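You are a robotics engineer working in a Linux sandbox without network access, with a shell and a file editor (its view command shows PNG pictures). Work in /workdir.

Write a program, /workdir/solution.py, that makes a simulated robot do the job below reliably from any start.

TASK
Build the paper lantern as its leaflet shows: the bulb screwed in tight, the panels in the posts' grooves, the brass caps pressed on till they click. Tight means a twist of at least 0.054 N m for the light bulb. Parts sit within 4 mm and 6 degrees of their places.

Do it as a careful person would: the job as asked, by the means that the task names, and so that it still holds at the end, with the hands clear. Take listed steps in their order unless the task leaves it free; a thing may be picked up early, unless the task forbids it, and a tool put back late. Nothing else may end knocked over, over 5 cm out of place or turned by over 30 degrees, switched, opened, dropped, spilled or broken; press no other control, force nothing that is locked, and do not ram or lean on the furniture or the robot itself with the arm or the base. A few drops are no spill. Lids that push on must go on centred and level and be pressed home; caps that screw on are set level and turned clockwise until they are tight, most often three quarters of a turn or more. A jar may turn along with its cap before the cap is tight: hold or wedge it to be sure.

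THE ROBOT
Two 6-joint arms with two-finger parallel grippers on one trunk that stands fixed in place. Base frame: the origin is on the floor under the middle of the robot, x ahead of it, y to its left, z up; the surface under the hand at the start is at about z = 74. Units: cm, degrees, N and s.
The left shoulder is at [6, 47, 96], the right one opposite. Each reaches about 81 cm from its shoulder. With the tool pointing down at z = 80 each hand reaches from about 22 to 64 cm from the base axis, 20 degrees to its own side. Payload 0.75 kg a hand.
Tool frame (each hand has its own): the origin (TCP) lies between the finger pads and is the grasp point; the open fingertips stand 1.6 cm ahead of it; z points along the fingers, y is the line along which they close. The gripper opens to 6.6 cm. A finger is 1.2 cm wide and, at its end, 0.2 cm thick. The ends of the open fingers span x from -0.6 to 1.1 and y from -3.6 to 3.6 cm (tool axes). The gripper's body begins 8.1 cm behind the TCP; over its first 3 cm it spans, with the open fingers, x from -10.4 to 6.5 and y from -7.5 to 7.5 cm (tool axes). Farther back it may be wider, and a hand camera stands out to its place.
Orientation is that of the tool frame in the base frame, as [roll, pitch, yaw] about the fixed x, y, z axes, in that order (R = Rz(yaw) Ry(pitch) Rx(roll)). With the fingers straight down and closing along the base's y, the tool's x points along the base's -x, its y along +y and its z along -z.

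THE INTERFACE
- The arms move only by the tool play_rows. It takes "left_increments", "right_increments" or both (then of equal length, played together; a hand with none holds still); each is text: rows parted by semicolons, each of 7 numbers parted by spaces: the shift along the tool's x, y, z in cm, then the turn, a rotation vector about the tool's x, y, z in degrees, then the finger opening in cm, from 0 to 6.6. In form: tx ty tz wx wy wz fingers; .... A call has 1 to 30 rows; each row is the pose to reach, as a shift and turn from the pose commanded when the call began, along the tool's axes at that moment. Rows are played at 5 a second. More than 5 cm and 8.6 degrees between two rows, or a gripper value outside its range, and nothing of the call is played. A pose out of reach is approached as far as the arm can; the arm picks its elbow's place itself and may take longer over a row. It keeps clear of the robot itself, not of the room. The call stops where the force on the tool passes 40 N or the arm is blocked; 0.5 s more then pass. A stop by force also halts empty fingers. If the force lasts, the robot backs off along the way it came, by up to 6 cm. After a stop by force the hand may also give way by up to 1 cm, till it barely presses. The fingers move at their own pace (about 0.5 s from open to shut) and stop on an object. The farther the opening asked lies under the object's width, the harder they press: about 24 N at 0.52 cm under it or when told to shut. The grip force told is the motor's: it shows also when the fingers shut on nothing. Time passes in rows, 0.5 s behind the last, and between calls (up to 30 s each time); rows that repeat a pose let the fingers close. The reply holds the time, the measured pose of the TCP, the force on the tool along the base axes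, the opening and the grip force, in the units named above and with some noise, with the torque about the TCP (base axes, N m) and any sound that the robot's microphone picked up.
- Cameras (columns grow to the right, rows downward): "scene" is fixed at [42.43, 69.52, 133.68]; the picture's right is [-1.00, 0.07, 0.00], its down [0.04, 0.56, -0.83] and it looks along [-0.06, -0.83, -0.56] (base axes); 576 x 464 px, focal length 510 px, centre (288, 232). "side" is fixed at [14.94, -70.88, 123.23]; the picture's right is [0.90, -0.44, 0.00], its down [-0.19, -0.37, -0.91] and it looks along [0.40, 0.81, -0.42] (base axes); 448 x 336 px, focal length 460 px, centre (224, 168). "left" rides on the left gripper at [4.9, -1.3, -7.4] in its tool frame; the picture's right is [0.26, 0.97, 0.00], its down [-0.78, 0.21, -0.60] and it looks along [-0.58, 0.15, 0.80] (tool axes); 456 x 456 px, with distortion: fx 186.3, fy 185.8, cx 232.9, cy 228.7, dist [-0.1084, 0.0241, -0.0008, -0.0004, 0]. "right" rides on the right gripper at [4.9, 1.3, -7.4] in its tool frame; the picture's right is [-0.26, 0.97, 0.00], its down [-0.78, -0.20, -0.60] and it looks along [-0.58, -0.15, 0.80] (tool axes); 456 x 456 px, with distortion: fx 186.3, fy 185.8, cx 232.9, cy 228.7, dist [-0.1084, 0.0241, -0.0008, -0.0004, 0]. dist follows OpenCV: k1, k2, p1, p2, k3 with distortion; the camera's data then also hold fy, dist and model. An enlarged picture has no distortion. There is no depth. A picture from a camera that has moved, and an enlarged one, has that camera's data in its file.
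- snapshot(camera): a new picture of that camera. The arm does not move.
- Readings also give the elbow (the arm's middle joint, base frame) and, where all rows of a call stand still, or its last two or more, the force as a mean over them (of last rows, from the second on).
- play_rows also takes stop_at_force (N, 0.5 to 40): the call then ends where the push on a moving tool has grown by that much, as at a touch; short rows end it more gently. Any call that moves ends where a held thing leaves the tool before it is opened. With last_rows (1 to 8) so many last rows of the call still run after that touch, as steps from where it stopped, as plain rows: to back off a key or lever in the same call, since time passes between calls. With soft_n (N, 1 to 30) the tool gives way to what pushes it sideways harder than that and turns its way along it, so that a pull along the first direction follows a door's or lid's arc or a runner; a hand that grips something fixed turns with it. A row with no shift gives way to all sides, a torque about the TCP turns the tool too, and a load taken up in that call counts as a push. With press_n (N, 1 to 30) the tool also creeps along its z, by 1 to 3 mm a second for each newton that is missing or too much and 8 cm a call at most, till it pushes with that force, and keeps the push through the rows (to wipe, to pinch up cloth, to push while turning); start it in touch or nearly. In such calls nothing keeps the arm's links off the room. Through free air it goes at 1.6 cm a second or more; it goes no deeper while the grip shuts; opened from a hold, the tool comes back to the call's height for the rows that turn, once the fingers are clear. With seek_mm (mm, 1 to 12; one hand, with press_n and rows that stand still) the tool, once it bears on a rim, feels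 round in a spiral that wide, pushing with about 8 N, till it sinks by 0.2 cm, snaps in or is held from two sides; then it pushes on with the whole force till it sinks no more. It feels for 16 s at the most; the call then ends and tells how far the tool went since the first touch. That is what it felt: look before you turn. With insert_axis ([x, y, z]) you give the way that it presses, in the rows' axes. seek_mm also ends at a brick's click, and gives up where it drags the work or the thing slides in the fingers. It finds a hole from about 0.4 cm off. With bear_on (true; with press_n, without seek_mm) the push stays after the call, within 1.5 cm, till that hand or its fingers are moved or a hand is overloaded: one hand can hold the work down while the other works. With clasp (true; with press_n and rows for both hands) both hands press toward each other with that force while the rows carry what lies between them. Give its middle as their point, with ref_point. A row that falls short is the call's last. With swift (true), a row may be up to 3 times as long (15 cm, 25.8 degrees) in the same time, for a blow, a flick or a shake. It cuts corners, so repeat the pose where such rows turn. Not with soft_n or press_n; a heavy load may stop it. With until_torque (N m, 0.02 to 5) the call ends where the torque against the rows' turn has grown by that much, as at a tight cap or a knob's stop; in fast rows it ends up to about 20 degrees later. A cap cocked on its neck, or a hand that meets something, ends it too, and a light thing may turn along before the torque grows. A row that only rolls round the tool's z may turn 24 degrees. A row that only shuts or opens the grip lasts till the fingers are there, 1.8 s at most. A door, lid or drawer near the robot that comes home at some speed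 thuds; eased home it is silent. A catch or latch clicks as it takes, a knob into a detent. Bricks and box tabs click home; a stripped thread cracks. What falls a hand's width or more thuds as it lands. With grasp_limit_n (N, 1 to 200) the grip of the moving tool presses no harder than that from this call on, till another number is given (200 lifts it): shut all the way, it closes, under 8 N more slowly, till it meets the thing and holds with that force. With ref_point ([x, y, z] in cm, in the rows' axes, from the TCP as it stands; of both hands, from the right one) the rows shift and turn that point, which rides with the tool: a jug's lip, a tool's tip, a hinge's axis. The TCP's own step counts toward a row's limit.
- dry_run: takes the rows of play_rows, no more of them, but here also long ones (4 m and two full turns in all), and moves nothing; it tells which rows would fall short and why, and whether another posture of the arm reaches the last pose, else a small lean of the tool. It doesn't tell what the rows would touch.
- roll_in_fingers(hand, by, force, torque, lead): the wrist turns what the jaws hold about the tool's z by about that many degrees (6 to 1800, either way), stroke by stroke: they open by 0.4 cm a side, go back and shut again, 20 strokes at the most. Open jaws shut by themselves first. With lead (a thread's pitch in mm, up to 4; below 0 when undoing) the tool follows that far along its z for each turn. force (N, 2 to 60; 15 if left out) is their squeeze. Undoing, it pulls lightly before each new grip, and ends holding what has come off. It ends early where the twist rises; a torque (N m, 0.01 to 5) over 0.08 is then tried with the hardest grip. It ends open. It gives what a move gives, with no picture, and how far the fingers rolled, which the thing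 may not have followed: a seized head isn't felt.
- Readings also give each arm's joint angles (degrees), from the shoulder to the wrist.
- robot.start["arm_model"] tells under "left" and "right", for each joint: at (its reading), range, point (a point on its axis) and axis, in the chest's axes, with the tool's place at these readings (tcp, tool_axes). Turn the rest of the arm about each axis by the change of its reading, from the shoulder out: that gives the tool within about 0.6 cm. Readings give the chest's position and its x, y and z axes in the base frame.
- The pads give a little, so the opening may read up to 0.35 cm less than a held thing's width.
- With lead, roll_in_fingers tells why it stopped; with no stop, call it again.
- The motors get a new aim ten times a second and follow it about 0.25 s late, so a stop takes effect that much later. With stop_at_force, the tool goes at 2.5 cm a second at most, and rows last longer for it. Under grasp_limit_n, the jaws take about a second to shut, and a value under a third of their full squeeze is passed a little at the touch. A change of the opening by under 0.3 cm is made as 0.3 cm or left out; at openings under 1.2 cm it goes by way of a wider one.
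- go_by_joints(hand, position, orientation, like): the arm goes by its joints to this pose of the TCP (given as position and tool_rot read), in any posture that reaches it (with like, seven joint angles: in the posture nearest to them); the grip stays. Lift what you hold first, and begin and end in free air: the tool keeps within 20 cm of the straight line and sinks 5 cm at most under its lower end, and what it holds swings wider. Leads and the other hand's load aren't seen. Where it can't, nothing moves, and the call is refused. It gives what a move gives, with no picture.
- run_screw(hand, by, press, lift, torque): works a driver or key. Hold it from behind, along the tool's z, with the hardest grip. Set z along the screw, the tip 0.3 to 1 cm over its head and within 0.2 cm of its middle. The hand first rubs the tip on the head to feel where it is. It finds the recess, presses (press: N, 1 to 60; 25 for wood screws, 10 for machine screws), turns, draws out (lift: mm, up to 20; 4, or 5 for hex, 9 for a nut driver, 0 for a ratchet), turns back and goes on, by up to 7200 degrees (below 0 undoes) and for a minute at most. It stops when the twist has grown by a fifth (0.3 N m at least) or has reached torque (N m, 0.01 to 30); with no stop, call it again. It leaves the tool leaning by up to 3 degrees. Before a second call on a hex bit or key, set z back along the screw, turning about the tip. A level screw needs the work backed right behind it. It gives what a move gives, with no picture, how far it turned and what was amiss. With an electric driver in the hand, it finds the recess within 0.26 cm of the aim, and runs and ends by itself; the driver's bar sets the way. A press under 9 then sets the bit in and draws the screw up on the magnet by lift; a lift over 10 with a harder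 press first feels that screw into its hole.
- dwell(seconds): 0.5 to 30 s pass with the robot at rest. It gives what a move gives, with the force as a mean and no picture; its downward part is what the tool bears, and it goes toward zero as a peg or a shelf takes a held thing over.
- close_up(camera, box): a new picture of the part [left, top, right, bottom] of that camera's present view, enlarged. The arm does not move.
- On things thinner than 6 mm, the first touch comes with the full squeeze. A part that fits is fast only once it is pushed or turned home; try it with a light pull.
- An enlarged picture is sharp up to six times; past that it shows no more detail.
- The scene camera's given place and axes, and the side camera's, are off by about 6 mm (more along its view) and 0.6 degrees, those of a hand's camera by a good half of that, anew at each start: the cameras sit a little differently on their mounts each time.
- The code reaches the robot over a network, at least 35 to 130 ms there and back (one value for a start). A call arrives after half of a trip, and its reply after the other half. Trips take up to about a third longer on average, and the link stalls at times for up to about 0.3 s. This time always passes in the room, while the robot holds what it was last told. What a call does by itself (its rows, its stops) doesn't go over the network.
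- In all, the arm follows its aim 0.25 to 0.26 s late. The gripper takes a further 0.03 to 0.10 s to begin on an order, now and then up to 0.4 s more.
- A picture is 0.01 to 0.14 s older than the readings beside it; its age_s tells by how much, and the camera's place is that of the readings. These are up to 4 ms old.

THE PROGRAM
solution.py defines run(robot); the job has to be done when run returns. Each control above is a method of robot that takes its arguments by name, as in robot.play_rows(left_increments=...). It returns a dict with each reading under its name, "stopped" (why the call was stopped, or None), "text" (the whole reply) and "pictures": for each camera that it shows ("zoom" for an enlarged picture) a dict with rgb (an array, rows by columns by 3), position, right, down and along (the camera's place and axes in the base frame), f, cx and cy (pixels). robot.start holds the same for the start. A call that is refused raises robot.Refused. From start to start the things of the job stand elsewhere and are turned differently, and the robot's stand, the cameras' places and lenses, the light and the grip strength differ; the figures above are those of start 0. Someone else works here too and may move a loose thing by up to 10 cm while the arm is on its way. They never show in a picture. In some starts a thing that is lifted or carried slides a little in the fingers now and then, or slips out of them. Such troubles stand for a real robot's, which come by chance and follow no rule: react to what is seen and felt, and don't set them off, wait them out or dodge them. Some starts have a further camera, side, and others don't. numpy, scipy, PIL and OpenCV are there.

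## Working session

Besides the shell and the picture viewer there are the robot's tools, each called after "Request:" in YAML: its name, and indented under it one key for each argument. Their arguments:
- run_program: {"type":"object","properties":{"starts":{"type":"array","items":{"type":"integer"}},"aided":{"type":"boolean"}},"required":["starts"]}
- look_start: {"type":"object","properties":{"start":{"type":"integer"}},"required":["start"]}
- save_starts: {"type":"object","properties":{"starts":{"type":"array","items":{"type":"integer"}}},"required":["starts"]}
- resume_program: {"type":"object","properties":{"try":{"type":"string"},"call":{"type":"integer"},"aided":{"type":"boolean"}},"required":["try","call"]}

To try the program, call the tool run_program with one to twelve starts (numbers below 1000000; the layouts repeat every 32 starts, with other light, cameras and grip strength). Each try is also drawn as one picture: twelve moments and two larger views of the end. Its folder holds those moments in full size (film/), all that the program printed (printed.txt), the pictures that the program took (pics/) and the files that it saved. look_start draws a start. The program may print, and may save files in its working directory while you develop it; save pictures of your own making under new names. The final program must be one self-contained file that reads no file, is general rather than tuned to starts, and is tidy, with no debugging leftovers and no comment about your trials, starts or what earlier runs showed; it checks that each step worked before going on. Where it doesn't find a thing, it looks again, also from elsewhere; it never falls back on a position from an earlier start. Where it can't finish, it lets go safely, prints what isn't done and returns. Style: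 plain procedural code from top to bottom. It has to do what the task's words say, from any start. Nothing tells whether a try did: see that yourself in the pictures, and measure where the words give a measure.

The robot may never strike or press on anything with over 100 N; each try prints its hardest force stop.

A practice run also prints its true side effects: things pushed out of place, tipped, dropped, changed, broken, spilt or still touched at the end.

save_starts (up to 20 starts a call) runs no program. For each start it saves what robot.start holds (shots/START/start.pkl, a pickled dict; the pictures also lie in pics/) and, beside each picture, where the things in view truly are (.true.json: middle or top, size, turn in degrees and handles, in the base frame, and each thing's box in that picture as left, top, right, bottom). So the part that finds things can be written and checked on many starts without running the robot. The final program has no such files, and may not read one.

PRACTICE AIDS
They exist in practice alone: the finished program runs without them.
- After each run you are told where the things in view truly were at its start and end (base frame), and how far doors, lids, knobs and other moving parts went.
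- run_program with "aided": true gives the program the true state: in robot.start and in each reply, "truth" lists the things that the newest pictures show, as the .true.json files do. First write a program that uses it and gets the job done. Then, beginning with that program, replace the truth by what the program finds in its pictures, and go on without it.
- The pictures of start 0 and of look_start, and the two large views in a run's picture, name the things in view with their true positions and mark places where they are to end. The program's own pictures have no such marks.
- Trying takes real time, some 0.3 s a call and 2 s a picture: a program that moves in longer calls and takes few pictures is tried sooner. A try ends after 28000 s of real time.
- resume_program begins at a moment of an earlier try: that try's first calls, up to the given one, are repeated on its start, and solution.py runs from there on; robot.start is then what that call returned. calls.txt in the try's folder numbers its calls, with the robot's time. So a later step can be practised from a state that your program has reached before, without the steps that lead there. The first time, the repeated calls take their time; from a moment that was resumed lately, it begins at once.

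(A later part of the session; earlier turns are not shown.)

```bash
cd /workdir && cat src/c_edges.py src/d_estimate.py
```

```text
# ---------------------------------------------------------------- matching a shape to the edges in a picture

BINS = 8
GAMMA = 2.0


def to_pixels(view, points):
    """Pixels of points that are given in the camera's axes."""
    flat = points[..., :2] / np.maximum(points[..., 2:], 0.5)
    if view["dist"] is not None:
        squared = np.minimum((flat ** 2).sum(-1, keepdims=True), 5.0)
        flat = flat * (1 + view["dist"][0] * squared + view["dist"][1] * squared ** 2)
    return flat * view["focal"] + view["centre"]


def inside_picture(view, points, border=3):
    pixels = to_pixels(view, points)
    return (points[..., 2] > 1.5) & ((pixels > border) & (pixels < view["size"] - 1 - border)).all(-1)


def find_edges(view):
    """Adds the picture's edge points, and for each direction the distance to the nearest of them."""
    light = (view["rgb"].astype(np.float32) + 6) ** GAMMA
    grey = light.mean(2)
    layers = [cv2.GaussianBlur(grey, (0, 0), 0.8),
              cv2.GaussianBlur(light[..., 0] - light[..., 1], (0, 0), 1.3) * 1.3,
              cv2.GaussianBlur(light[..., 1] - light[..., 2], (0, 0), 1.3) * 0.7]
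    gx = np.array([cv2.Scharr(layer, -1, 1, 0) / 32 for layer in layers])
    gy = np.array([cv2.Scharr(layer, -1, 0, 1) / 32 for layer in layers])
    xx, yy, xy = (gx * gx).sum(0), (gy * gy).sum(0), (gx * gy).sum(0)
    strength = np.sqrt((xx + yy + np.hypot(xx - yy, 2 * xy)) / 2)
    angle = np.arctan2(2 * xy, xx - yy) / 2
    rows, columns = np.indices(grey.shape, np.float32)
    ahead, behind = (cv2.remap(strength, columns + s * np.cos(angle), rows + s * np.sin(angle), cv2.INTER_LINEAR,
                               borderMode=cv2.BORDER_REPLICATE) for s in (1, -1))
    contrast = strength / (2 * GAMMA * cv2.GaussianBlur(grey, (0, 0), 1.2) ** (1 - 0.5 / GAMMA))
    around = cv2.dilate(contrast, np.ones((7, 7), np.uint8))
    floor = max(0.07, 2.6 * np.percentile(contrast[::3, ::3], 35))
    ridge = (strength >= ahead) & (strength > behind) & (contrast > floor) & (contrast > 0.25 * around)
    _, labels, stats, _ = cv2.connectedComponentsWithStats(ridge.astype(np.uint8))
    ridge &= stats[labels, cv2.CC_STAT_AREA] >= 7
    offset = ((ahead - behind)[ridge] / (2 * (2 * strength - ahead - behind)[ridge] + 1e-6))
    across = angle[ridge]
    view["edge points"] = np.c_[columns[ridge] + offset * np.cos(across), rows[ridge] + offset * np.sin(across)]
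    view["edge tree"] = cKDTree(np.c_[view["edge points"], 2.5 * np.cos(2 * across), 2.5 * np.sin(2 * across)])
    view["edge angle"] = across
    view["distance"] = np.array([
        cv2.distanceTransform((~(ridge & (np.abs(wrap(angle - k * np.pi / BINS, np.pi)) < 19 * DEG))).astype(np.uint8),
                              cv2.DIST_L2, 3) for k in range(BINS)])


def turned_lines(profile, eye):
    """The outline of a body of revolution about z, as seen from the eye."""
    step = np.diff(profile, axis=0)
    normal = unit(np.c_[step[:, 1], -step[:, 0]])
    reach, bearing = np.hypot(eye[0], eye[1]) + 1e-9, heading(eye)
    level = normal[:, 0] * profile[:-1, 0] - normal[:, 1] * (eye[2] - profile[:-1, 1])
    cosine = level / np.where(np.abs(normal[:, 0]) < 1e-6, 1e-9, normal[:, 0] * reach)
    lines, seen = [], []
    for side in (1, -1):
        angle = bearing + side * np.arccos(np.clip(cosine, -1, 1))
        ends = [np.c_[p[:, 0] * np.cos(angle), p[:, 0] * np.sin(angle), p[:, 1]] for p in (profile[:-1], profile[1:])]
        lines.append(np.stack(ends, 1))
        seen.append(np.abs(cosine) < 1)
    angles = np.arange(25) * np.pi / 12
    middle = angles[:-1] + np.pi / 24
    facing = normal[:, :1] * reach * np.cos(middle - bearing) > level[:, None]
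    for k in range(1, len(profile) - 1):
        radius = profile[k, 0] * 1.005
        rim = np.c_[radius * np.cos(angles), radius * np.sin(angles), np.full(25, profile[k, 1])]
        lines.append(np.stack([rim[:-1], rim[1:]], 1))
        convex = normal[k - 1, 0] * normal[k, 1] > normal[k - 1, 1] * normal[k, 0]
        crease = normal[k - 1] @ normal[k] < 0.5
        seen.append(convex & ((facing[k - 1] != facing[k]) | (crease & facing[k])))
    return np.concatenate(lines), np.concatenate(seen)


def shape_lines(shape, eye):
    """All lines of a shape, and which of them face the eye."""
    lines = shape["lines"]
    sight = unit(eye - lines[:, 0])
    seen = np.maximum((sight * lines[:, 2]).sum(1), (sight * lines[:, 3]).sum(1)) > 0.04
    if shape["profile"] is None:
        return lines[:, :2], seen
    more, more_seen = turned_lines(shape["profile"], eye)
    return np.concatenate([lines[:, :2], more]), np.r_[seen, more_seen]


def blocked(points, eye, boxes):
    """Which points lie behind or in one of the boxes (low and high corners), seen from the eye."""
    if len(boxes) == 0 or len(points) == 0:
        return np.zeros(len(points), bool)
    ray = eye - points
    ray = np.where(np.abs(ray) < 1e-9, 1e-9, ray)[:, None]
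    low, high = (boxes[:, 0] - points[:, None]) / ray, (boxes[:, 1] - points[:, None]) / ray
    enter, leave = np.minimum(low, high).max(2), np.maximum(low, high).min(2)
    return ((enter < leave) & (leave > 0) & (enter < 1)).any(1)


def edge_samples(view, shape, pose, screens):
    """Points on the lines of a shape (its pose in the camera's axes) that should show in the picture.

    Screens are the things that may stand in front: each a pose in the shape's axes and its boxes.
    """
    eye = inverse(pose)[:3, 3]
    lines, seen = shape_lines(shape, eye)
    index = np.flatnonzero(seen)
    ends = to_pixels(view, apply(pose, lines[index]))
    length = np.linalg.norm(ends[:, 1] - ends[:, 0], axis=1)
    counts = np.clip(np.round(length / 4), length > 1.2, 400).astype(int)
    line = np.repeat(index, counts)
    part = (np.arange(len(line)) - np.repeat(np.cumsum(counts) - counts, counts) + 0.5) / np.repeat(counts, counts)
    points = lines[line, 0] + part[:, None] * (lines[line, 1] - lines[line, 0])
    keep = inside_picture(view, apply(pose, points))
    points, line = points[keep], line[keep]
    keep = ~blocked(points, eye, shape["solid"] + np.array([[0.06], [-0.06]]))
    if shape["profile"] is not None:
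        radius, height = shape["profile"].T
        probes = points[:, None] + unit(eye - points)[:, None] * np.geomspace(0.15, 12, 24)[:, None]
        limit = np.interp(probes[..., 2], height, radius, left=0, right=0)
        keep &= ~(np.hypot(probes[..., 0], probes[..., 1]) < limit - 0.05).any(1)
    for screen, boxes in screens:
        back = inverse(screen)
        keep &= ~blocked(apply(back, points), apply(back, eye), boxes)
    points, line = points[keep], line[keep]
    return points, unit(lines[line, 1] - lines[line, 0]), line


def sample_motion(view, pose, points, tangents):
    """The samples' pixels, the direction across their lines, and how the pixels move with a twist of the shape."""
    seen = apply(pose, points)
    pixels = to_pixels(view, seen)
    slope = np.stack([to_pixels(view, seen + 1e-3 * pose[:3, k]) - pixels for k in range(3)], 2) * 1e3
    along = unit((slope @ tangents[:, :, None])[..., 0])
    motion = np.concatenate([slope, np.cross(points[:, None], slope)], 2)
    return pixels, np.c_[-along[:, 1], along[:, 0]], motion


def edge_gaps(view, pixels, normals, places):
    """For each row of places (the samples' pixels under one guess), the distances to edges that run the same way."""
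    bins = np.round(np.arctan2(normals[:, 1], normals[:, 0]) * BINS / np.pi).astype(int) % BINS
    width, height = view["size"]
    columns, rows = (places[..., 0] + 0.5).astype(np.int32), (places[..., 1] + 0.5).astype(np.int32)
    outside = (columns < 0) | (columns >= width) | (rows < 0) | (rows >= height)
    index = (bins * height + np.clip(rows, 0, height - 1)) * width + np.clip(columns, 0, width - 1)
    return np.where(outside, 50, view["distance"].ravel()[index])


def search_twists(view, pixels, normals, motion, spread, count=4):
    """The few twists, within the spread (a covariance), that lay the samples best on the edges."""
    rng = np.random.default_rng(0)
    pick = np.linspace(0, len(pixels) - 1, min(len(pixels), 140)).astype(int)
    pixels, normals, motion = pixels[pick], normals[pick], motion[pick]
    root = np.linalg.cholesky(spread)
    _, sizes, modes = np.linalg.svd((normals[:, None] @ motion)[:, 0] @ root, full_matrices=False)
    sizes = sizes / np.sqrt(len(pick)) + 1e-6
    basis = root @ modes.T
    moves = (motion @ basis).reshape(-1, 6).T.astype(np.float32)
    scale = 1.5
    while np.prod(np.maximum(1, 3.5 * sizes / scale)) > 3000:
        scale *= 1.15
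    guesses = rng.normal(size=(3000, 6)) * np.where(sizes > 0.4 * scale, 1.3, 0.3)
    guesses[0] = 0
    while True:
        places = pixels + (guesses.astype(np.float32) @ moves).reshape(len(guesses), -1, 2)
        gaps = np.minimum(edge_gaps(view, pixels, normals, places) / (1.5 * scale), 1)
        order = np.argsort(gaps.mean(1) + 0.005 * (guesses ** 2).sum(1))[:600]
        best = []
        while len(order) and len(best) < (count if scale < 1.6 else 30):
            best.append(guesses[order[0]])
            order = order[np.linalg.norm((guesses[order] - best[-1]) * sizes, axis=1) > max(scale, 2.0)]
        if scale < 1.6:
            return [basis @ guess for guess in best]
        noise = rng.normal(size=(len(best), 1500 // len(best), 6)) * np.minimum(0.6, 0.45 * scale / sizes)
        noise[:, 0] = 0
        guesses = (np.array(best)[:, None] + noise).reshape(-1, 6)
        scale = max(1.5, scale * 0.62)


def pixels_per_cm(view, pose, points):
    return view["focal"][0] / np.median(apply(pose, points)[:, 2])


def sample_variance(view, pose, samples):
    """The samples of one line share most of their error, so many of them tell little more than a few."""
    points, _, line = samples
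    bias = 0.25 ** 2 + (0.012 * pixels_per_cm(view, pose, points)) ** 2
    return 0.5 ** 2 + bias * np.maximum(np.bincount(line)[line], 6) / 2


def settle_on_edges(view, pose, twist, samples, spread):
    """Refines a twist of the pose. Gives it with the edges' information about it and each sample's misfit."""
    points, tangents, _ = samples
    weight_of_prior, variance = np.linalg.inv(spread), sample_variance(view, pose, samples)
    for gate in np.array([4.0, 3.0, 2.2, 1.8, 1.6, 1.6]) * max(1, pixels_per_cm(view, pose, points) / 50):
        pixels, normals, motion = sample_motion(view, pose @ from_twist(twist), points, tangents)
        across = np.arctan2(normals[:, 1], normals[:, 0])
        match = view["edge tree"].query(np.c_[pixels, 2.5 * np.cos(2 * across), 2.5 * np.sin(2 * across)])[1]
        gap = view["edge points"][match] - pixels
        misfit = (gap * normals).sum(1)
        alike = (np.abs(wrap(view["edge angle"][match] - across, np.pi)) < 28 * DEG) & (np.hypot(*gap.T) < gate + 1)
        agree = alike * np.maximum(1 - (misfit / gate) ** 2, 0) ** 2
        rows = (normals[:, None] @ motion)[:, 0]
        weights = agree / variance
        information = rows.T @ (rows * weights[:, None])
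        twist = twist + np.linalg.solve(information + weight_of_prior,
                                        rows.T @ (weights * misfit) - weight_of_prior @ twist)
    return twist, information, agree, match


def match_shape(view, shape, pose, spread, screens=()):
    """Finds a shape near its expected pose in the camera's axes. Gives None where too little of it is in view."""
    if "distance" not in view:
        find_edges(view)
    samples = edge_samples(view, shape, pose, screens)
    if len(samples[0]) < 16 or len(view["edge points"]) < 16:
        return None
    fits = []
    for twist in search_twists(view, *sample_motion(view, pose, *samples[:2]), spread):
        twist, _, agree, _ = settle_on_edges(view, pose, twist, samples, spread)
        fits.append((agree.mean() - 0.005 * twist @ np.linalg.solve(spread, twist), twist))
    twist = max(fits, key=lambda fit: fit[0])[1]
    back = inverse(from_twist(twist))
    samples = edge_samples(view, shape, pose @ from_twist(twist), [(back @ s, boxes) for s, boxes in screens])
    if len(samples[0]) < 16:
        return None
    twist, information, agree, match = settle_on_edges(view, pose, twist, samples, spread)
    return {"twist": twist, "information": information, "quality": agree.mean(), "count": len(agree),
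            "surprise": twist @ np.linalg.solve(spread, twist), "samples": samples, "agree": agree, "match": match}


# ---------------------------------------------------------------- where things are: one Kalman filter for all
# Each frame (a shoulder, a camera, a part) has a pose on its parent and six places in the covariance.
# A hand's frame follows from its joints: their readings, a fixed offset and a small passing slack.

SLACK = 0.1 * DEG
JOINT_OFFSETS = DEG * np.array([1.2, 1.0, 0.8, 3.5, 1.5, 1.5])
PICTURE_DOUBT = np.diag([0.008 ** 2] * 3 + [(0.04 * DEG) ** 2] * 3)


def doubt(shifts, turns_deg, axes=np.eye(4)):
    """A covariance of a twist, from standard deviations along and about the given axes."""
    sizes = np.r_[np.ones(3) * shifts, np.ones(3) * turns_deg * DEG]
    return adjoint(axes) @ np.diag(sizes ** 2) @ adjoint(axes).T


def slot(cell, name):
    first = 6 * cell["slots"].setdefault(name, len(cell["slots"]))
    return slice(first, first + 6)


def set_doubt(cell, name, covariance):
    place = slot(cell, name)
    cell["doubt"][place, :] = cell["doubt"][:, place] = 0
    cell["doubt"][place, place] = covariance


def loosen(cell, name, covariance):
    cell["doubt"][slot(cell, name), slot(cell, name)] += covariance


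def set_frame(cell, name, pose, covariance, parent=None):
    cell["poses"][name], cell["parents"][name] = pose, parent
    cell["lost"].pop(name, None)
    set_doubt(cell, name, covariance)


def lose(cell, name):
    """Forgets where a part is, all but the spot to begin the search at."""
    cell["lost"][name] = np.r_[pose_of(cell, name)[:2, 3], TABLE]
    del cell["poses"][name], cell["parents"][name]


def copy_of(cell):
    """A cell that can be changed without changing this one."""
    return dict(cell, doubt=cell["doubt"].copy(), arms={hand: dict(cell["arms"][hand]) for hand in HANDS},
                **{key: dict(cell[key]) for key in ("poses", "parents", "slots", "angles", "lost")})


def parts(cell, *kinds):
    return [name for name in cell["poses"] if kind_of(name) in (kinds or SHAPES)]


def joints(cell, hand):
    return cell["arms"][hand]["read"] + cell["angles"][hand + " offsets"] + cell["angles"][hand + " slack"]


def shoulder(cell, hand):
    return cell["poses"][hand + " shoulder"]


def pose_of(cell, name):
    if name is None:
        return np.eye(4)
    if name in HANDS:
        return forward(shoulder(cell, name), joints(cell, name))
    return pose_of(cell, cell["parents"][name]) @ cell["poses"][name]


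def sensitivity(cell, name):
    """How the frame moves, as a twist in the base frame, with each entry of the filter."""
    if name is None:
        return np.zeros((6, len(cell["doubt"])))
    if name in HANDS:
        result = sensitivity(cell, name + " shoulder")
        twists = joint_twists(link_poses(shoulder(cell, name), joints(cell, name)))
        result[:, slot(cell, name + " offsets")] = result[:, slot(cell, name + " slack")] = twists
        return result
    result = sensitivity(cell, cell["parents"][name])
    result[:, slot(cell, name)] += adjoint(pose_of(cell, name))
    return result


def relation(cell, seen_from, name):
    """The pose of one frame in the axes of another, and its sensitivity as a twist in its own axes."""
    pose = pose_of(cell, name)
    rows = adjoint(inverse(pose)) @ (sensitivity(cell, name) - sensitivity(cell, seen_from))
    return inverse(pose_of(cell, seen_from)) @ pose, rows


def point_doubt(cell, seen_from, name, points):
    """The largest standard deviation of any of the points on one frame against another frame."""
    rows = relation(cell, seen_from, name)[1]
    spread = rows @ cell["doubt"] @ rows.T
    levers = [adjoint(shift(*-np.array(point, float)))[:3] for point in points]
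    return np.sqrt(max(np.linalg.eigvalsh(lever @ spread @ lever.T)[-1] for lever in levers))


def absorb(cell, rows, spread, information, twist=np.zeros(6)):
    """Takes in what was learned about a relation: its likeliest twist, and the information gained on it."""
    gain = cell["doubt"] @ rows.T @ np.linalg.inv(spread)
    cell["doubt"] -= gain @ (spread - np.linalg.inv(np.linalg.inv(spread) + information)) @ gain.T
    step = gain @ twist
    cell["doubt"] = (cell["doubt"] + cell["doubt"].T) / 2 + np.diag((0.04 * step) ** 2)
    if twist.any():
        for name in cell["poses"]:
            cell["poses"][name] = cell["poses"][name] @ from_twist(step[slot(cell, name)])
        for name in cell["angles"]:
            cell["angles"][name] = cell["angles"][name] + step[slot(cell, name)]


def set_reading(cell, hand, read):
    """New joint readings. The farther a joint has turned, the less is known of its slack."""
    arm, place = cell["arms"][hand], slot(cell, hand + " slack")
    kept = np.exp(-np.abs(read - arm["read"]) / (15 * DEG))
    arm["read"] = read
    cell["angles"][hand + " slack"] = cell["angles"][hand + " slack"] * kept
    cell["doubt"][place, :] *= kept[:, None]
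    cell["doubt"][:, place] *= kept
    loosen(cell, hand + " slack", np.diag((1 - kept ** 2) * SLACK ** 2))


def read_pose(reply, hand):
    roll, pitch, yaw = np.array(reply[hand + "_tool_rot"]) * DEG
    return shift(*reply[hand + "_position"]) @ turn_z(yaw) @ turn_y(pitch) @ turn_x(roll)


def note(cell, reply):
    """Takes the readings from a reply of the robot."""
    for hand in HANDS:
        set_reading(cell, hand, posture(SHOULDER[hand], read_pose(reply, hand)))
        cell["arms"][hand].update(width=reply[hand + "_width"], force=np.array(reply[hand + "_force"]))
    cell["snaps"] += any(word in line for line in reply["text"].splitlines() if line.startswith("heard")
                         for word in ("snap", "click"))
    return reply


def given_pose(picture):
    pose = shift(*picture["position"])
    left, _, right = np.linalg.svd(np.c_[picture["right"], picture["down"], picture["along"]])
    pose[:3, :3] = left @ right
    return pose


def make_view(camera, picture):
    return {"camera": camera, "rgb": picture["rgb"], "dist": picture.get("dist"),
            "focal": np.array([picture["f"], picture.get("fy", picture["f"])]),
            "centre": np.array([picture["cx"], picture["cy"]]) - 0.5, "size": np.array(picture["rgb"].shape[1::-1])}


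def start_cell(robot):
    cell = {"robot": robot, "doubt": np.zeros((216, 216)), "slots": {}, "poses": {}, "parents": {}, "angles": {},
            "arms": {}, "lenses": {}, "scenery": [], "ceiling": [], "reserved": [], "lost": {},
            "taken from": {}, "fitted": {}, "snaps": 0, "random": np.random.default_rng(1)}
    for hand in HANDS:
        read = posture(SHOULDER[hand], read_pose(robot.start, hand))
        cell["arms"][hand] = {"read": read, "aim": read, "opening": 6.6, "holds": None, "lift": 0}
        set_frame(cell, hand + " shoulder", SHOULDER[hand], doubt(0.45, 0.6))
        for name, sizes in ((" offsets", JOINT_OFFSETS), (" slack", np.full(6, SLACK))):
            cell["angles"][hand + name] = np.zeros(6)
            set_doubt(cell, hand + name, np.diag(sizes ** 2))
    for name, picture in robot.start["pictures"].items():
        camera = name + " camera"
        cell["lenses"][camera] = make_view(camera, picture)
        if name in HANDS:
            mount = inverse(read_pose(robot.start, name)) @ given_pose(picture)
            set_frame(cell, camera, mount, doubt((0.35, 0.35, 0.6), 0.35), name)
        else:
            set_frame(cell, camera, given_pose(picture), doubt((0.6, 0.6, 1.3), 0.6))
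    note(cell, robot.start)
    return cell
```

```bash
cd /workdir && cat src/e_motion.py src/f_looking.py
```

```text
# ---------------------------------------------------------------- keeping clear of things

FAR = 6.0
GROUND = [(np.eye(4), np.array([((20, -120, 60), (120, 120, TABLE - 0.01))])),
          (np.eye(4), np.array([((-30, -70, 70), (18.5, 70, 84))]))]


def box_list(bodies):
    """The poses of the middles of all the bodies' boxes, and their half sizes."""
    return (np.concatenate([pose[..., None, :, :] @ shift(*boxes.mean(1).T) for pose, boxes in bodies], -3),
            np.concatenate([(boxes[:, 1] - boxes[:, 0]) / 2 for _, boxes in bodies]))


def gaps(moving, fixed, far=FAR):
    """For each of the moving bodies' stacked poses, their distance from the fixed boxes (by separating axes)."""
    (a, half_a), (b, half_b) = box_list(moving), fixed
    local = ((a[:, :, None, None, :3, 3] - b[:, None, :3, 3]) @ b[:, :3, :3])[..., 0, :]
    rough = np.linalg.norm(np.maximum(np.abs(local) - half_b, 0), axis=-1) - np.linalg.norm(half_a, axis=1)[:, None]
    n, k, m = np.nonzero(rough < far)
    own = np.swapaxes(a[n, k, :3, :3], 1, 2) @ b[m, :3, :3]
    square = np.broadcast_to(np.eye(3), own.shape)
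    axes = unit(np.concatenate([square, own, np.cross(square[:, :, None], own[:, None] + 1e-7).reshape(-1, 9, 3)], 1))
    apart = (np.abs(axes @ local[n, k, m, :, None]) - np.abs(axes) @ half_b[m, :, None]
             - np.abs(axes @ np.swapaxes(own, 1, 2)) @ half_a[k, :, None])
    result = np.full(len(a), far)
    np.minimum.at(result, n, apart.max(1)[:, 0])
    return result


def grown(bodies, margin):
    return [(pose, boxes + np.array([[-margin], [margin]])) for pose, boxes in bodies]


def holder_of(cell, name):
    while name is not None and name not in HANDS:
        name = cell["parents"][name]
    return name


def arm_at(cell, hand, q, opening=None):
    """The bodies of an arm at these joint angles, with the part that it holds."""
    arm, links = cell["arms"][hand], link_poses(shoulder(cell, hand), q)
    bodies = arm_bodies(hand, links, arm["width"] if opening is None else opening)
    return bodies + [(links[6] @ cell["poses"][name], shape_of(name)["boxes"]) for name in [arm["holds"]] if name]


def loose_bodies(cell, without=()):
    return [(pose_of(cell, name), shape_of(name)["boxes"]) for name in parts(cell)
            if name not in without and not holder_of(cell, name)]


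def room(cell, without=(), more=()):
    """The boxes of everything but the arms."""
    return box_list(GROUND + cell["scenery"] + cell["ceiling"] + loose_bodies(cell, without) + list(more))


def other_arm(cell, hand):
    return grown(arm_at(cell, OTHER[hand], joints(cell, OTHER[hand])), 2.0)


# ---------------------------------------------------------------- finding a way

JOINT_REACH = np.array([45, 45, 35, 20, 22, 12])


def finely(way, step=1.0):
    """More postures along a way through the joints' space, so that no part of the arm goes far between two."""
    way = np.asarray(way)
    along = np.r_[0, np.cumsum(np.linalg.norm(np.diff(way, axis=0) * JOINT_REACH, axis=1) + 1e-6)]
    places = np.union1d(along, np.arange(0, along[-1], step))
    return np.stack([np.interp(places, along, joint) for joint in way.T], 1)


def straight_way(cell, hand, start, end):
    count = int(np.linalg.norm(start[:3, 3] - end[:3, 3]) / 0.7) + 3
    return posture(shoulder(cell, hand), between(start, end, np.linspace(0, 1, count)))


def find_way(cell, hand, goal, margin, fixed):
    """Postures that lead to the goal with a margin, which may be less near tight ends. None if there are none."""
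    base, rng = shoulder(cell, hand), cell["random"]
    ends = np.array([joints(cell, hand), goal])
    tools = forward(base, ends)
    tight = gaps(arm_at(cell, hand, ends), fixed)

    def clear(qs):
        from_ends = np.linalg.norm((qs[:, None] - ends) * JOINT_REACH, axis=2)
        needed = np.minimum(margin, (tight - 0.15 + 0.1 * from_ends).min(1))
        return gaps(arm_at(cell, hand, qs), fixed, margin + 0.1) >= needed

    if clear(finely(ends, 1.5)).all():
        return ends
    beside = [shift(0, 0, up) @ tools @ shift(0, 0, -back) for up in (0, 3, 7, 12, 18) for back in (0, 3, 8)][1:]
    around = (ends[0] + rng.uniform(size=(90, 1)) * (ends[1] - ends[0])
              + DEG * rng.normal((0, -18, 0, 0, 0, 0), (14, 14, 18, 20, 22, 22), (90, 6)))
    nodes = np.concatenate([posture(base, np.concatenate(beside)), around])
    nodes = np.concatenate([ends, nodes[(joint_room(nodes) > -8 * DEG) & clear(nodes)]])
    cost = np.linalg.norm((nodes[:, None] - nodes) * JOINT_REACH, axis=2) + 4
    checked = set()
    for _ in range(500):
        before = dijkstra(cost, indices=0, return_predecessors=True)[1]
        if before[1] < 0:
            break
        route = [1]
        while route[0]:
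            route.insert(0, before[route[0]])
        for a, b in zip(route, route[1:]):
            if (a, b) not in checked and not clear(finely(nodes[[a, b]], 1.5)).all():
                cost[a, b] = cost[b, a] = np.inf
                break
            checked.add((a, b))
        else:
            return nodes[route]
    return None


# ---------------------------------------------------------------- moving
# A joint trails its command: by its friction, in the direction that it last turned, and by what it
# sags. Both grow with the lever of the hand's weight. What is left over is learned on the spot as a trim.

FRICTION = DEG * np.array([[0.11, 0.03, 0.2, 0.17, 0.22, 0.12], [0, 0.016, 0.0075, 0, 0, 0]])
SAG = DEG * np.array([[0, 0.18, 0, 0, 0, 0], [0, 0.027, 0.013, 0.06, 0.03, 0]])
STIFFNESS = np.array([43, 265, 227, 10.4, 37, 10.4]) * 100
PARKED = {"left": DEG * np.array([-25, -28, 118, 0, 75, 0]), "right": DEG * np.array([25, -28, 118, 0, 75, 0])}


def torques(links, point, force):
    return np.r_[force, np.cross(point, force)] @ joint_twists(links)


def give(cell, hand, links, force):
    """How far the joints give way when the hand exerts a force at the foot of what it holds, or at its tips."""
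    held = cell["arms"][hand]["holds"]
    return torques(links, (links[6] @ (cell["poses"][held] if held else shift(0.3, 0, FINGER_TIP)))[:3, 3], force) / STIFFNESS


def aim_for(cell, hand, q):
    """The command that brings an arm to a true posture."""
    arm, links = cell["arms"][hand], link_poses(shoulder(cell, hand), q)
    levers = torques(links, apply(links[6], (0, 0, -12)), Z)
    lag = arm["way"] * (FRICTION[0] + FRICTION[1] * np.abs(levers)) + SAG[0] + SAG[1] * levers
    return q - joints(cell, hand) + arm["read"] + lag + arm["trim"] + give(cell, hand, links, arm["lift"] * Z)


def play(cell, hand, aims, opening=None, **options):
    """Sends rows that command these joint angles. Gives the robot's last reply."""
    arm = cell["arms"][hand]
    if opening is not None:
        arm["opening"] = opening
    for first in range(0, len(aims), 30):
        chunk = aims[first:first + 30]
        steps = inverse(forward(SHOULDER[hand], arm["aim"])) @ forward(SHOULDER[hand], chunk)
        rows = [np.r_[to_twist(step) / (1, 1, 1, DEG, DEG, DEG), arm["opening"]] for step in steps]
        text = "; ".join(" ".join(f"{value:.4f}" for value in row) for row in rows)
        reply = note(cell, cell["robot"].play_rows(**{hand + "_increments": text}, **options))
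        arm["aim"] = chunk[-1]
        if reply["stopped"]:
            restate_aim(cell, hand)
        if arm["holds"] and arm["width"] < 0.2:
            name, arm["holds"], arm["lift"] = arm["holds"], None, 0
            lose(cell, name)
            raise RuntimeError(f"{name} is no longer in the hand")
        if reply["stopped"]:
            break
    return reply


def restate_aim(cell, hand):
    """After the robot has moved or stopped by itself, commands the pose at which the hand is."""
    arm = cell["arms"][hand]
    arm.update(trim=np.zeros(6), way=np.zeros(6), goal=joints(cell, hand))
    arm["aim"] = aim_for(cell, hand, arm["goal"])
    tool = forward(SHOULDER[hand], arm["aim"])
    angles = np.insert(arm["aim"] * JOINT_SIGN[hand] / DEG, 2, 0)
    try:
        note(cell, cell["robot"].go_by_joints(hand=hand, position=tool[:3, 3].tolist(), like=angles.tolist(),
                                              orientation=Rotation.from_matrix(tool[:3, :3]).as_euler("xyz", True).tolist()))
    except cell["robot"].Refused:
        pass


def follow(cell, hand, way, pace=3.0, hold=0, **options):
    """Moves along a way of true postures, by about pace cm a row. Gives the robot's last reply."""
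    arm = cell["arms"][hand]
    way = finely(way, 0.5)
    aims, arm["goal"] = [arm["aim"]], way[-1]
    for before, q in zip(way, way[1:]):
        arm["way"] = np.clip(arm["way"] + (q - before) / (0.05 * DEG), -1, 1)
        arm["trim"] = arm["trim"] * np.exp(-np.abs(q - before).max() / (30 * DEG))
        aims.append(aim_for(cell, hand, q))
    tools = forward(SHOULDER[hand], np.array(aims))
    steps = np.abs(np.diff(aims, axis=0)).max(1) / (2.0 * DEG)
    for k, step in enumerate(inverse(tools[:-1]) @ tools[1:]):
        twist = to_twist(step)
        steps[k] = max(steps[k], np.linalg.norm(twist[:3]), np.linalg.norm(twist[3:]) / (1.8 * DEG)) + 1e-9
    along = np.r_[0, np.cumsum(steps)]
    count = int(along[-1] / pace) + 1
    share = np.arange(1, count + 1) / count
    places = np.r_[share - 0.5 * np.sin(2 * np.pi * share) / (2 * np.pi), np.ones(hold)] * along[-1]
    return play(cell, hand, np.stack([np.interp(places, along, joint) for joint in np.array(aims).T], 1), **options)


def go_straight(cell, hand, pose, pace=1.5, **options):
    return follow(cell, hand, straight_way(cell, hand, pose_of(cell, hand), pose), pace, **options)


def push(cell, hand, steps, pace=0.8, **options):
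    """Goes on from the last goal through tool poses, each with a force that the hand exerts if it is held there."""
    qs = [posture(shoulder(cell, hand), tool) for tool, _ in steps]
    way = [q + give(cell, hand, link_poses(shoulder(cell, hand), q), force) for q, (_, force) in zip(qs, steps)]
    return follow(cell, hand, [cell["arms"][hand]["goal"]] + way, pace, **options)


def settle(cell, hand, pose, tolerance=0.2, point=(0, 0, 0), tries=4):
    """Brings a point of the tool, in free air, to where it is with the tool at this pose."""
    arm, goal = cell["arms"][hand], posture(shoulder(cell, hand), pose)
    go_straight(cell, hand, pose, 1.2)
    for _ in range(tries):
        if np.linalg.norm(apply(pose_of(cell, hand), point) - apply(pose, point)) < tolerance:
            break
        miss = goal - joints(cell, hand)
        arm["trim"] = arm["trim"] + np.clip(0.5 * miss, -0.5 * DEG, 0.5 * DEG)
        follow(cell, hand, [joints(cell, hand), goal], 1.5)


def set_fingers(cell, hand, opening, **options):
    return play(cell, hand, np.array([cell["arms"][hand]["aim"]] * 3), opening, **options)


def travel(cell, hand, goal, pace=3.0, **options):
    """Goes to a posture round all that is known. Tells whether the hand got there."""
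    for margin in (2.5, 1.6, 1.0):
        way = find_way(cell, hand, goal, margin, room(cell, more=other_arm(cell, hand)))
        if way is not None:
            return not follow(cell, hand, way, pace * min(1, margin / 2), **options)["stopped"]
    return False


def make_room(cell, hand, postures):
    """Parks the other arm if this one, on its way through these postures, would come near it."""
    way = finely(np.concatenate([[joints(cell, hand)], postures]), 4.0)
    if gaps(arm_at(cell, hand, way), box_list(other_arm(cell, hand))).min() < 3:
        travel(cell, OTHER[hand], PARKED[OTHER[hand]])


# ---------------------------------------------------------------- measuring parts in pictures

LEAST_QUALITY = 0.42


def screens(cell, camera, name):
    """The bodies that may hide a part from a camera."""
    bodies = [(pose_of(cell, other), shape_of(other)["boxes"]) for other in parts(cell) if other != name]
    for hand in HANDS:
        links = link_poses(shoulder(cell, hand), joints(cell, hand))
        if camera == hand + " camera":
            bodies += finger_bodies(links[6], cell["arms"][hand]["width"], np.arange(0, 9.1, 0.75))
        else:
            bodies += arm_bodies(hand, links, cell["arms"][hand]["width"])
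    return bodies + GROUND + cell["scenery"][:2]


def sighting(cell, camera, name):
    """A part's pose before a camera, its sensitivity and covariance, and the screens in the part's axes."""
    pose, rows = relation(cell, camera, name)
    back = inverse(pose_of(cell, name))
    return (pose, rows, rows @ cell["doubt"] @ rows.T + PICTURE_DOUBT,
            [(back @ body, boxes) for body, boxes in screens(cell, camera, name)])


def measure(cell, view, name, leeway=None):
    """Improves all estimates by a part's edges in a picture. Gives the match's quality, None if it is hidden.

    Where the match is poor, the part may have moved within the leeway (a covariance).
    """
    pose, rows, spread, hiding = sighting(cell, view["camera"], name)
    fit = match_shape(view, shape_of(name), pose, spread, hiding)
    if fit is None:
        return None
    if fit["quality"] < 0.55 and leeway is not None:
        wider = match_shape(view, shape_of(name), pose, spread + leeway, hiding)
        if wider and wider["count"] > 60 and wider["quality"] > max(0.5, fit["quality"] + 0.15):
            loosen(cell, name, leeway)
            fit, spread = wider, spread + leeway
    if fit["quality"] < LEAST_QUALITY or fit["surprise"] > 35:
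        return 0.0
    absorb(cell, rows, spread, fit["information"], fit["twist"])
    return fit["quality"]


def slide_doubt(cell, name, shifts, turns_deg):
    """How a held part may move between the pads."""
    return doubt((shifts, 0.03, shifts), (1.2, turns_deg, 1.2), inverse(cell["poses"][name]))


def resting_doubt(name, pose, shifts, turn_deg):
    """How a part may move on the table."""
    middle = shift(*corners_of_shape(shape_of(name), pose).mean(0))
    return doubt((shifts, shifts, 0.02), (0.1, 0.1, turn_deg), inverse(pose) @ middle) + doubt(0.03, 2) * (kind_of(name) in LYING)


def leeway_of(cell, name):
    """How a part may have moved unnoticed."""
    if cell["parents"][name] in HANDS:
        return slide_doubt(cell, name, 0.7, 8)
    if cell["parents"][name] is None:
        return resting_doubt(name, pose_of(cell, name), 0.7, 7)
    return doubt(0.1, 2)


def zoom_box(cell, camera, points):
    """The box of a camera's picture that shows the points, or as many of them as it can."""
    lens = cell["lenses"][camera]
    pixels = np.clip(to_pixels(lens, apply(inverse(pose_of(cell, camera)), points)), 0, lens["size"])
    low, high = pixels.min(0), pixels.max(0)
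    half = lens["size"] / 2 * np.clip(((high - low) / lens["size"]).max(), 1 / 6, 1)
    middle = np.clip((low + high) / 2, half, lens["size"] - half)
    return np.round(np.r_[middle - half, middle + half]).astype(int)


def round_about(points, radius):
    return (np.reshape(points, (-1, 1, 3)) + radius * np.r_[np.eye(3), -np.eye(3)]).reshape(-1, 3)


def corners_of_shape(shape, pose):
    return apply(pose, list(itertools.product(*zip(shape["boxes"].min((0, 1)), shape["boxes"].max((0, 1))))))


def corners_of(cell, name):
    return corners_of_shape(shape_of(name), pose_of(cell, name))


def take_view(cell, camera, points):
    """An enlarged picture of the place where these points are."""
    reply = cell["robot"].close_up(camera=camera.split()[0], box=zoom_box(cell, camera, points).tolist())
    return make_view(camera, reply["pictures"]["zoom"])


def look(cell, camera, names, points):
    """Measures the parts in one picture of the points. Gives each part's quality."""
    view = take_view(cell, camera, points)
    return {name: measure(cell, view, name, leeway_of(cell, name)) for name in names}


# ---------------------------------------------------------------- choosing where to look from

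def imagine_look(cell, camera, names, points):
    """Lessens the doubts as a picture would. Gives the number of edge samples of each part."""
    lens, box = cell["lenses"][camera], zoom_box(cell, camera, points)
    scale = lens["size"][0] / (box[2] - box[0])
    view = dict(lens, focal=lens["focal"] * scale, centre=(lens["centre"] - box[:2]) * scale)
    counts = []
    for name in names:
        pose, rows, spread, hiding = sighting(cell, camera, name)
        samples = edge_samples(view, shape_of(name), pose, hiding)
        counts.append(len(samples[0]))
        if counts[-1] >= 30:
            _, normals, motion = sample_motion(view, pose, *samples[:2])
            slopes = (normals[:, None] @ motion)[:, 0]
            absorb(cell, rows, spread, 0.4 * slopes.T @ (slopes / sample_variance(view, pose, samples)[:, None]))
    return counts


def viewpoints(cell, hand, point, distances, margin, keep_off=(), count=40):
    """Postures, well clear of everything, in which the hand's camera has a point in sight."""
    rng, n = cell["random"], 2500
    mount, base = cell["poses"][hand + " camera"], shoulder(cell, hand)
    azimuth = heading(point - base[:3, 3]) + rng.normal(0, 50 * DEG, n)
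    tools = (tool_turn(azimuth, rng.uniform(-25, 60, n) * DEG) @ turn_x(rng.normal(0, 20 * DEG, n))
             @ turn_z(rng.normal(0, 25 * DEG, n)))
    sight = unit(np.c_[rng.uniform(-0.5, 0.5, n), rng.uniform(-0.55, 0.25, n), np.ones(n)])
    target = apply(mount, sight * rng.uniform(*distances, (n, 1)))
    tools[:, :3, 3] = point - (tools[:, :3, :3] @ target[:, :, None])[..., 0]
    qs = posture(base, tools)
    qs = qs[joint_room(qs) > 3 * DEG][:10 * count]
    if len(qs) == 0:
        return qs
    fixed = room(cell, more=other_arm(cell, hand) + list(keep_off))
    return qs[gaps(arm_at(cell, hand, qs), fixed, margin + 0.1) > margin][:count]


def imagine_at(cell, hand, q):
    trial = copy_of(cell)
    set_reading(trial, hand, q - joints(cell, hand) + cell["arms"][hand]["read"])
    return trial


def joint_travel(cell, hand, q):
    return np.linalg.norm((q - joints(cell, hand)) * JOINT_REACH, axis=-1)


def calibrate(cell, hand, rounds=8):
    """Looks at the known parts from very different postures, till the hand's true pose follows from its joints."""
    camera = hand + " camera"
    for done in range(rounds):
        target = apply(pose_of(cell, "base"), (0, 0, 3))
        qs = viewpoints(cell, hand, target, (20, 42), 5.5 if done < 3 else 4, count=120)
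        gains = []
        for q in qs:
            trial = imagine_at(cell, hand, q)
            spread = sighting(trial, camera, "base")[2]
            shown = imagine_look(trial, camera, ["base"], corners_of(cell, "base"))[0]
            gains.append(np.linalg.slogdet(spread)[1] - np.linalg.slogdet(sighting(trial, camera, "base")[2])[1]
                         - 20 * (shown < 400) - joint_travel(cell, hand, q) / (6 if done < 2 else 60))
        if len(qs) and travel(cell, hand, qs[np.argmax(gains)], hold=1):
            border = 1 + 2 * point_doubt(cell, camera, "base", [(0, 0, 0)])
            look(cell, camera, ["base"], round_about(corners_of(cell, "base"), border))


def sharpen(cell, name, against, points, tolerance, names, helper=None, keep_off=(), rounds=4):
    """Looks at the named parts till some points of one are known well against another frame.

    The helper is a hand that may go elsewhere to look. Gives each part's best quality, None if it was hidden.
    """
    qualities, used = dict.fromkeys(names), set()
    for done in range(rounds):
        before = point_doubt(cell, against, name, points)
        if done and before < tolerance:
            break
        shown = round_about(np.concatenate([corners_of(cell, part) for part in names]), 0.6)
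        options = [(camera, None) for camera in cell["lenses"] if camera not in used]
        if helper:
            middle = apply(pose_of(cell, name), points).mean(0)
            options += [(helper + " camera", q) for q in viewpoints(cell, helper, middle, (14, 34), 3, keep_off, 20)]
        worth = []
        for camera, q in options:
            trial = copy_of(cell) if q is None else imagine_at(cell, helper, q)
            imagine_look(trial, camera, names, shown)
            effort = 0 if q is None else 0.15 + joint_travel(cell, helper, q) / 400
            worth.append(np.log(before / max(point_doubt(trial, against, name, points), 0.8 * tolerance)) - effort)
        if not options or (done and max(worth) < 0.05):
            break
        camera, q = options[np.argmax(worth)]
        if q is None or travel(cell, helper, q, hold=1):
            used.add(camera)
            for part, quality in look(cell, camera, names, shown).items():
                qualities[part] = quality if qualities[part] is None else max(qualities[part], quality or 0)
    return qualities
```

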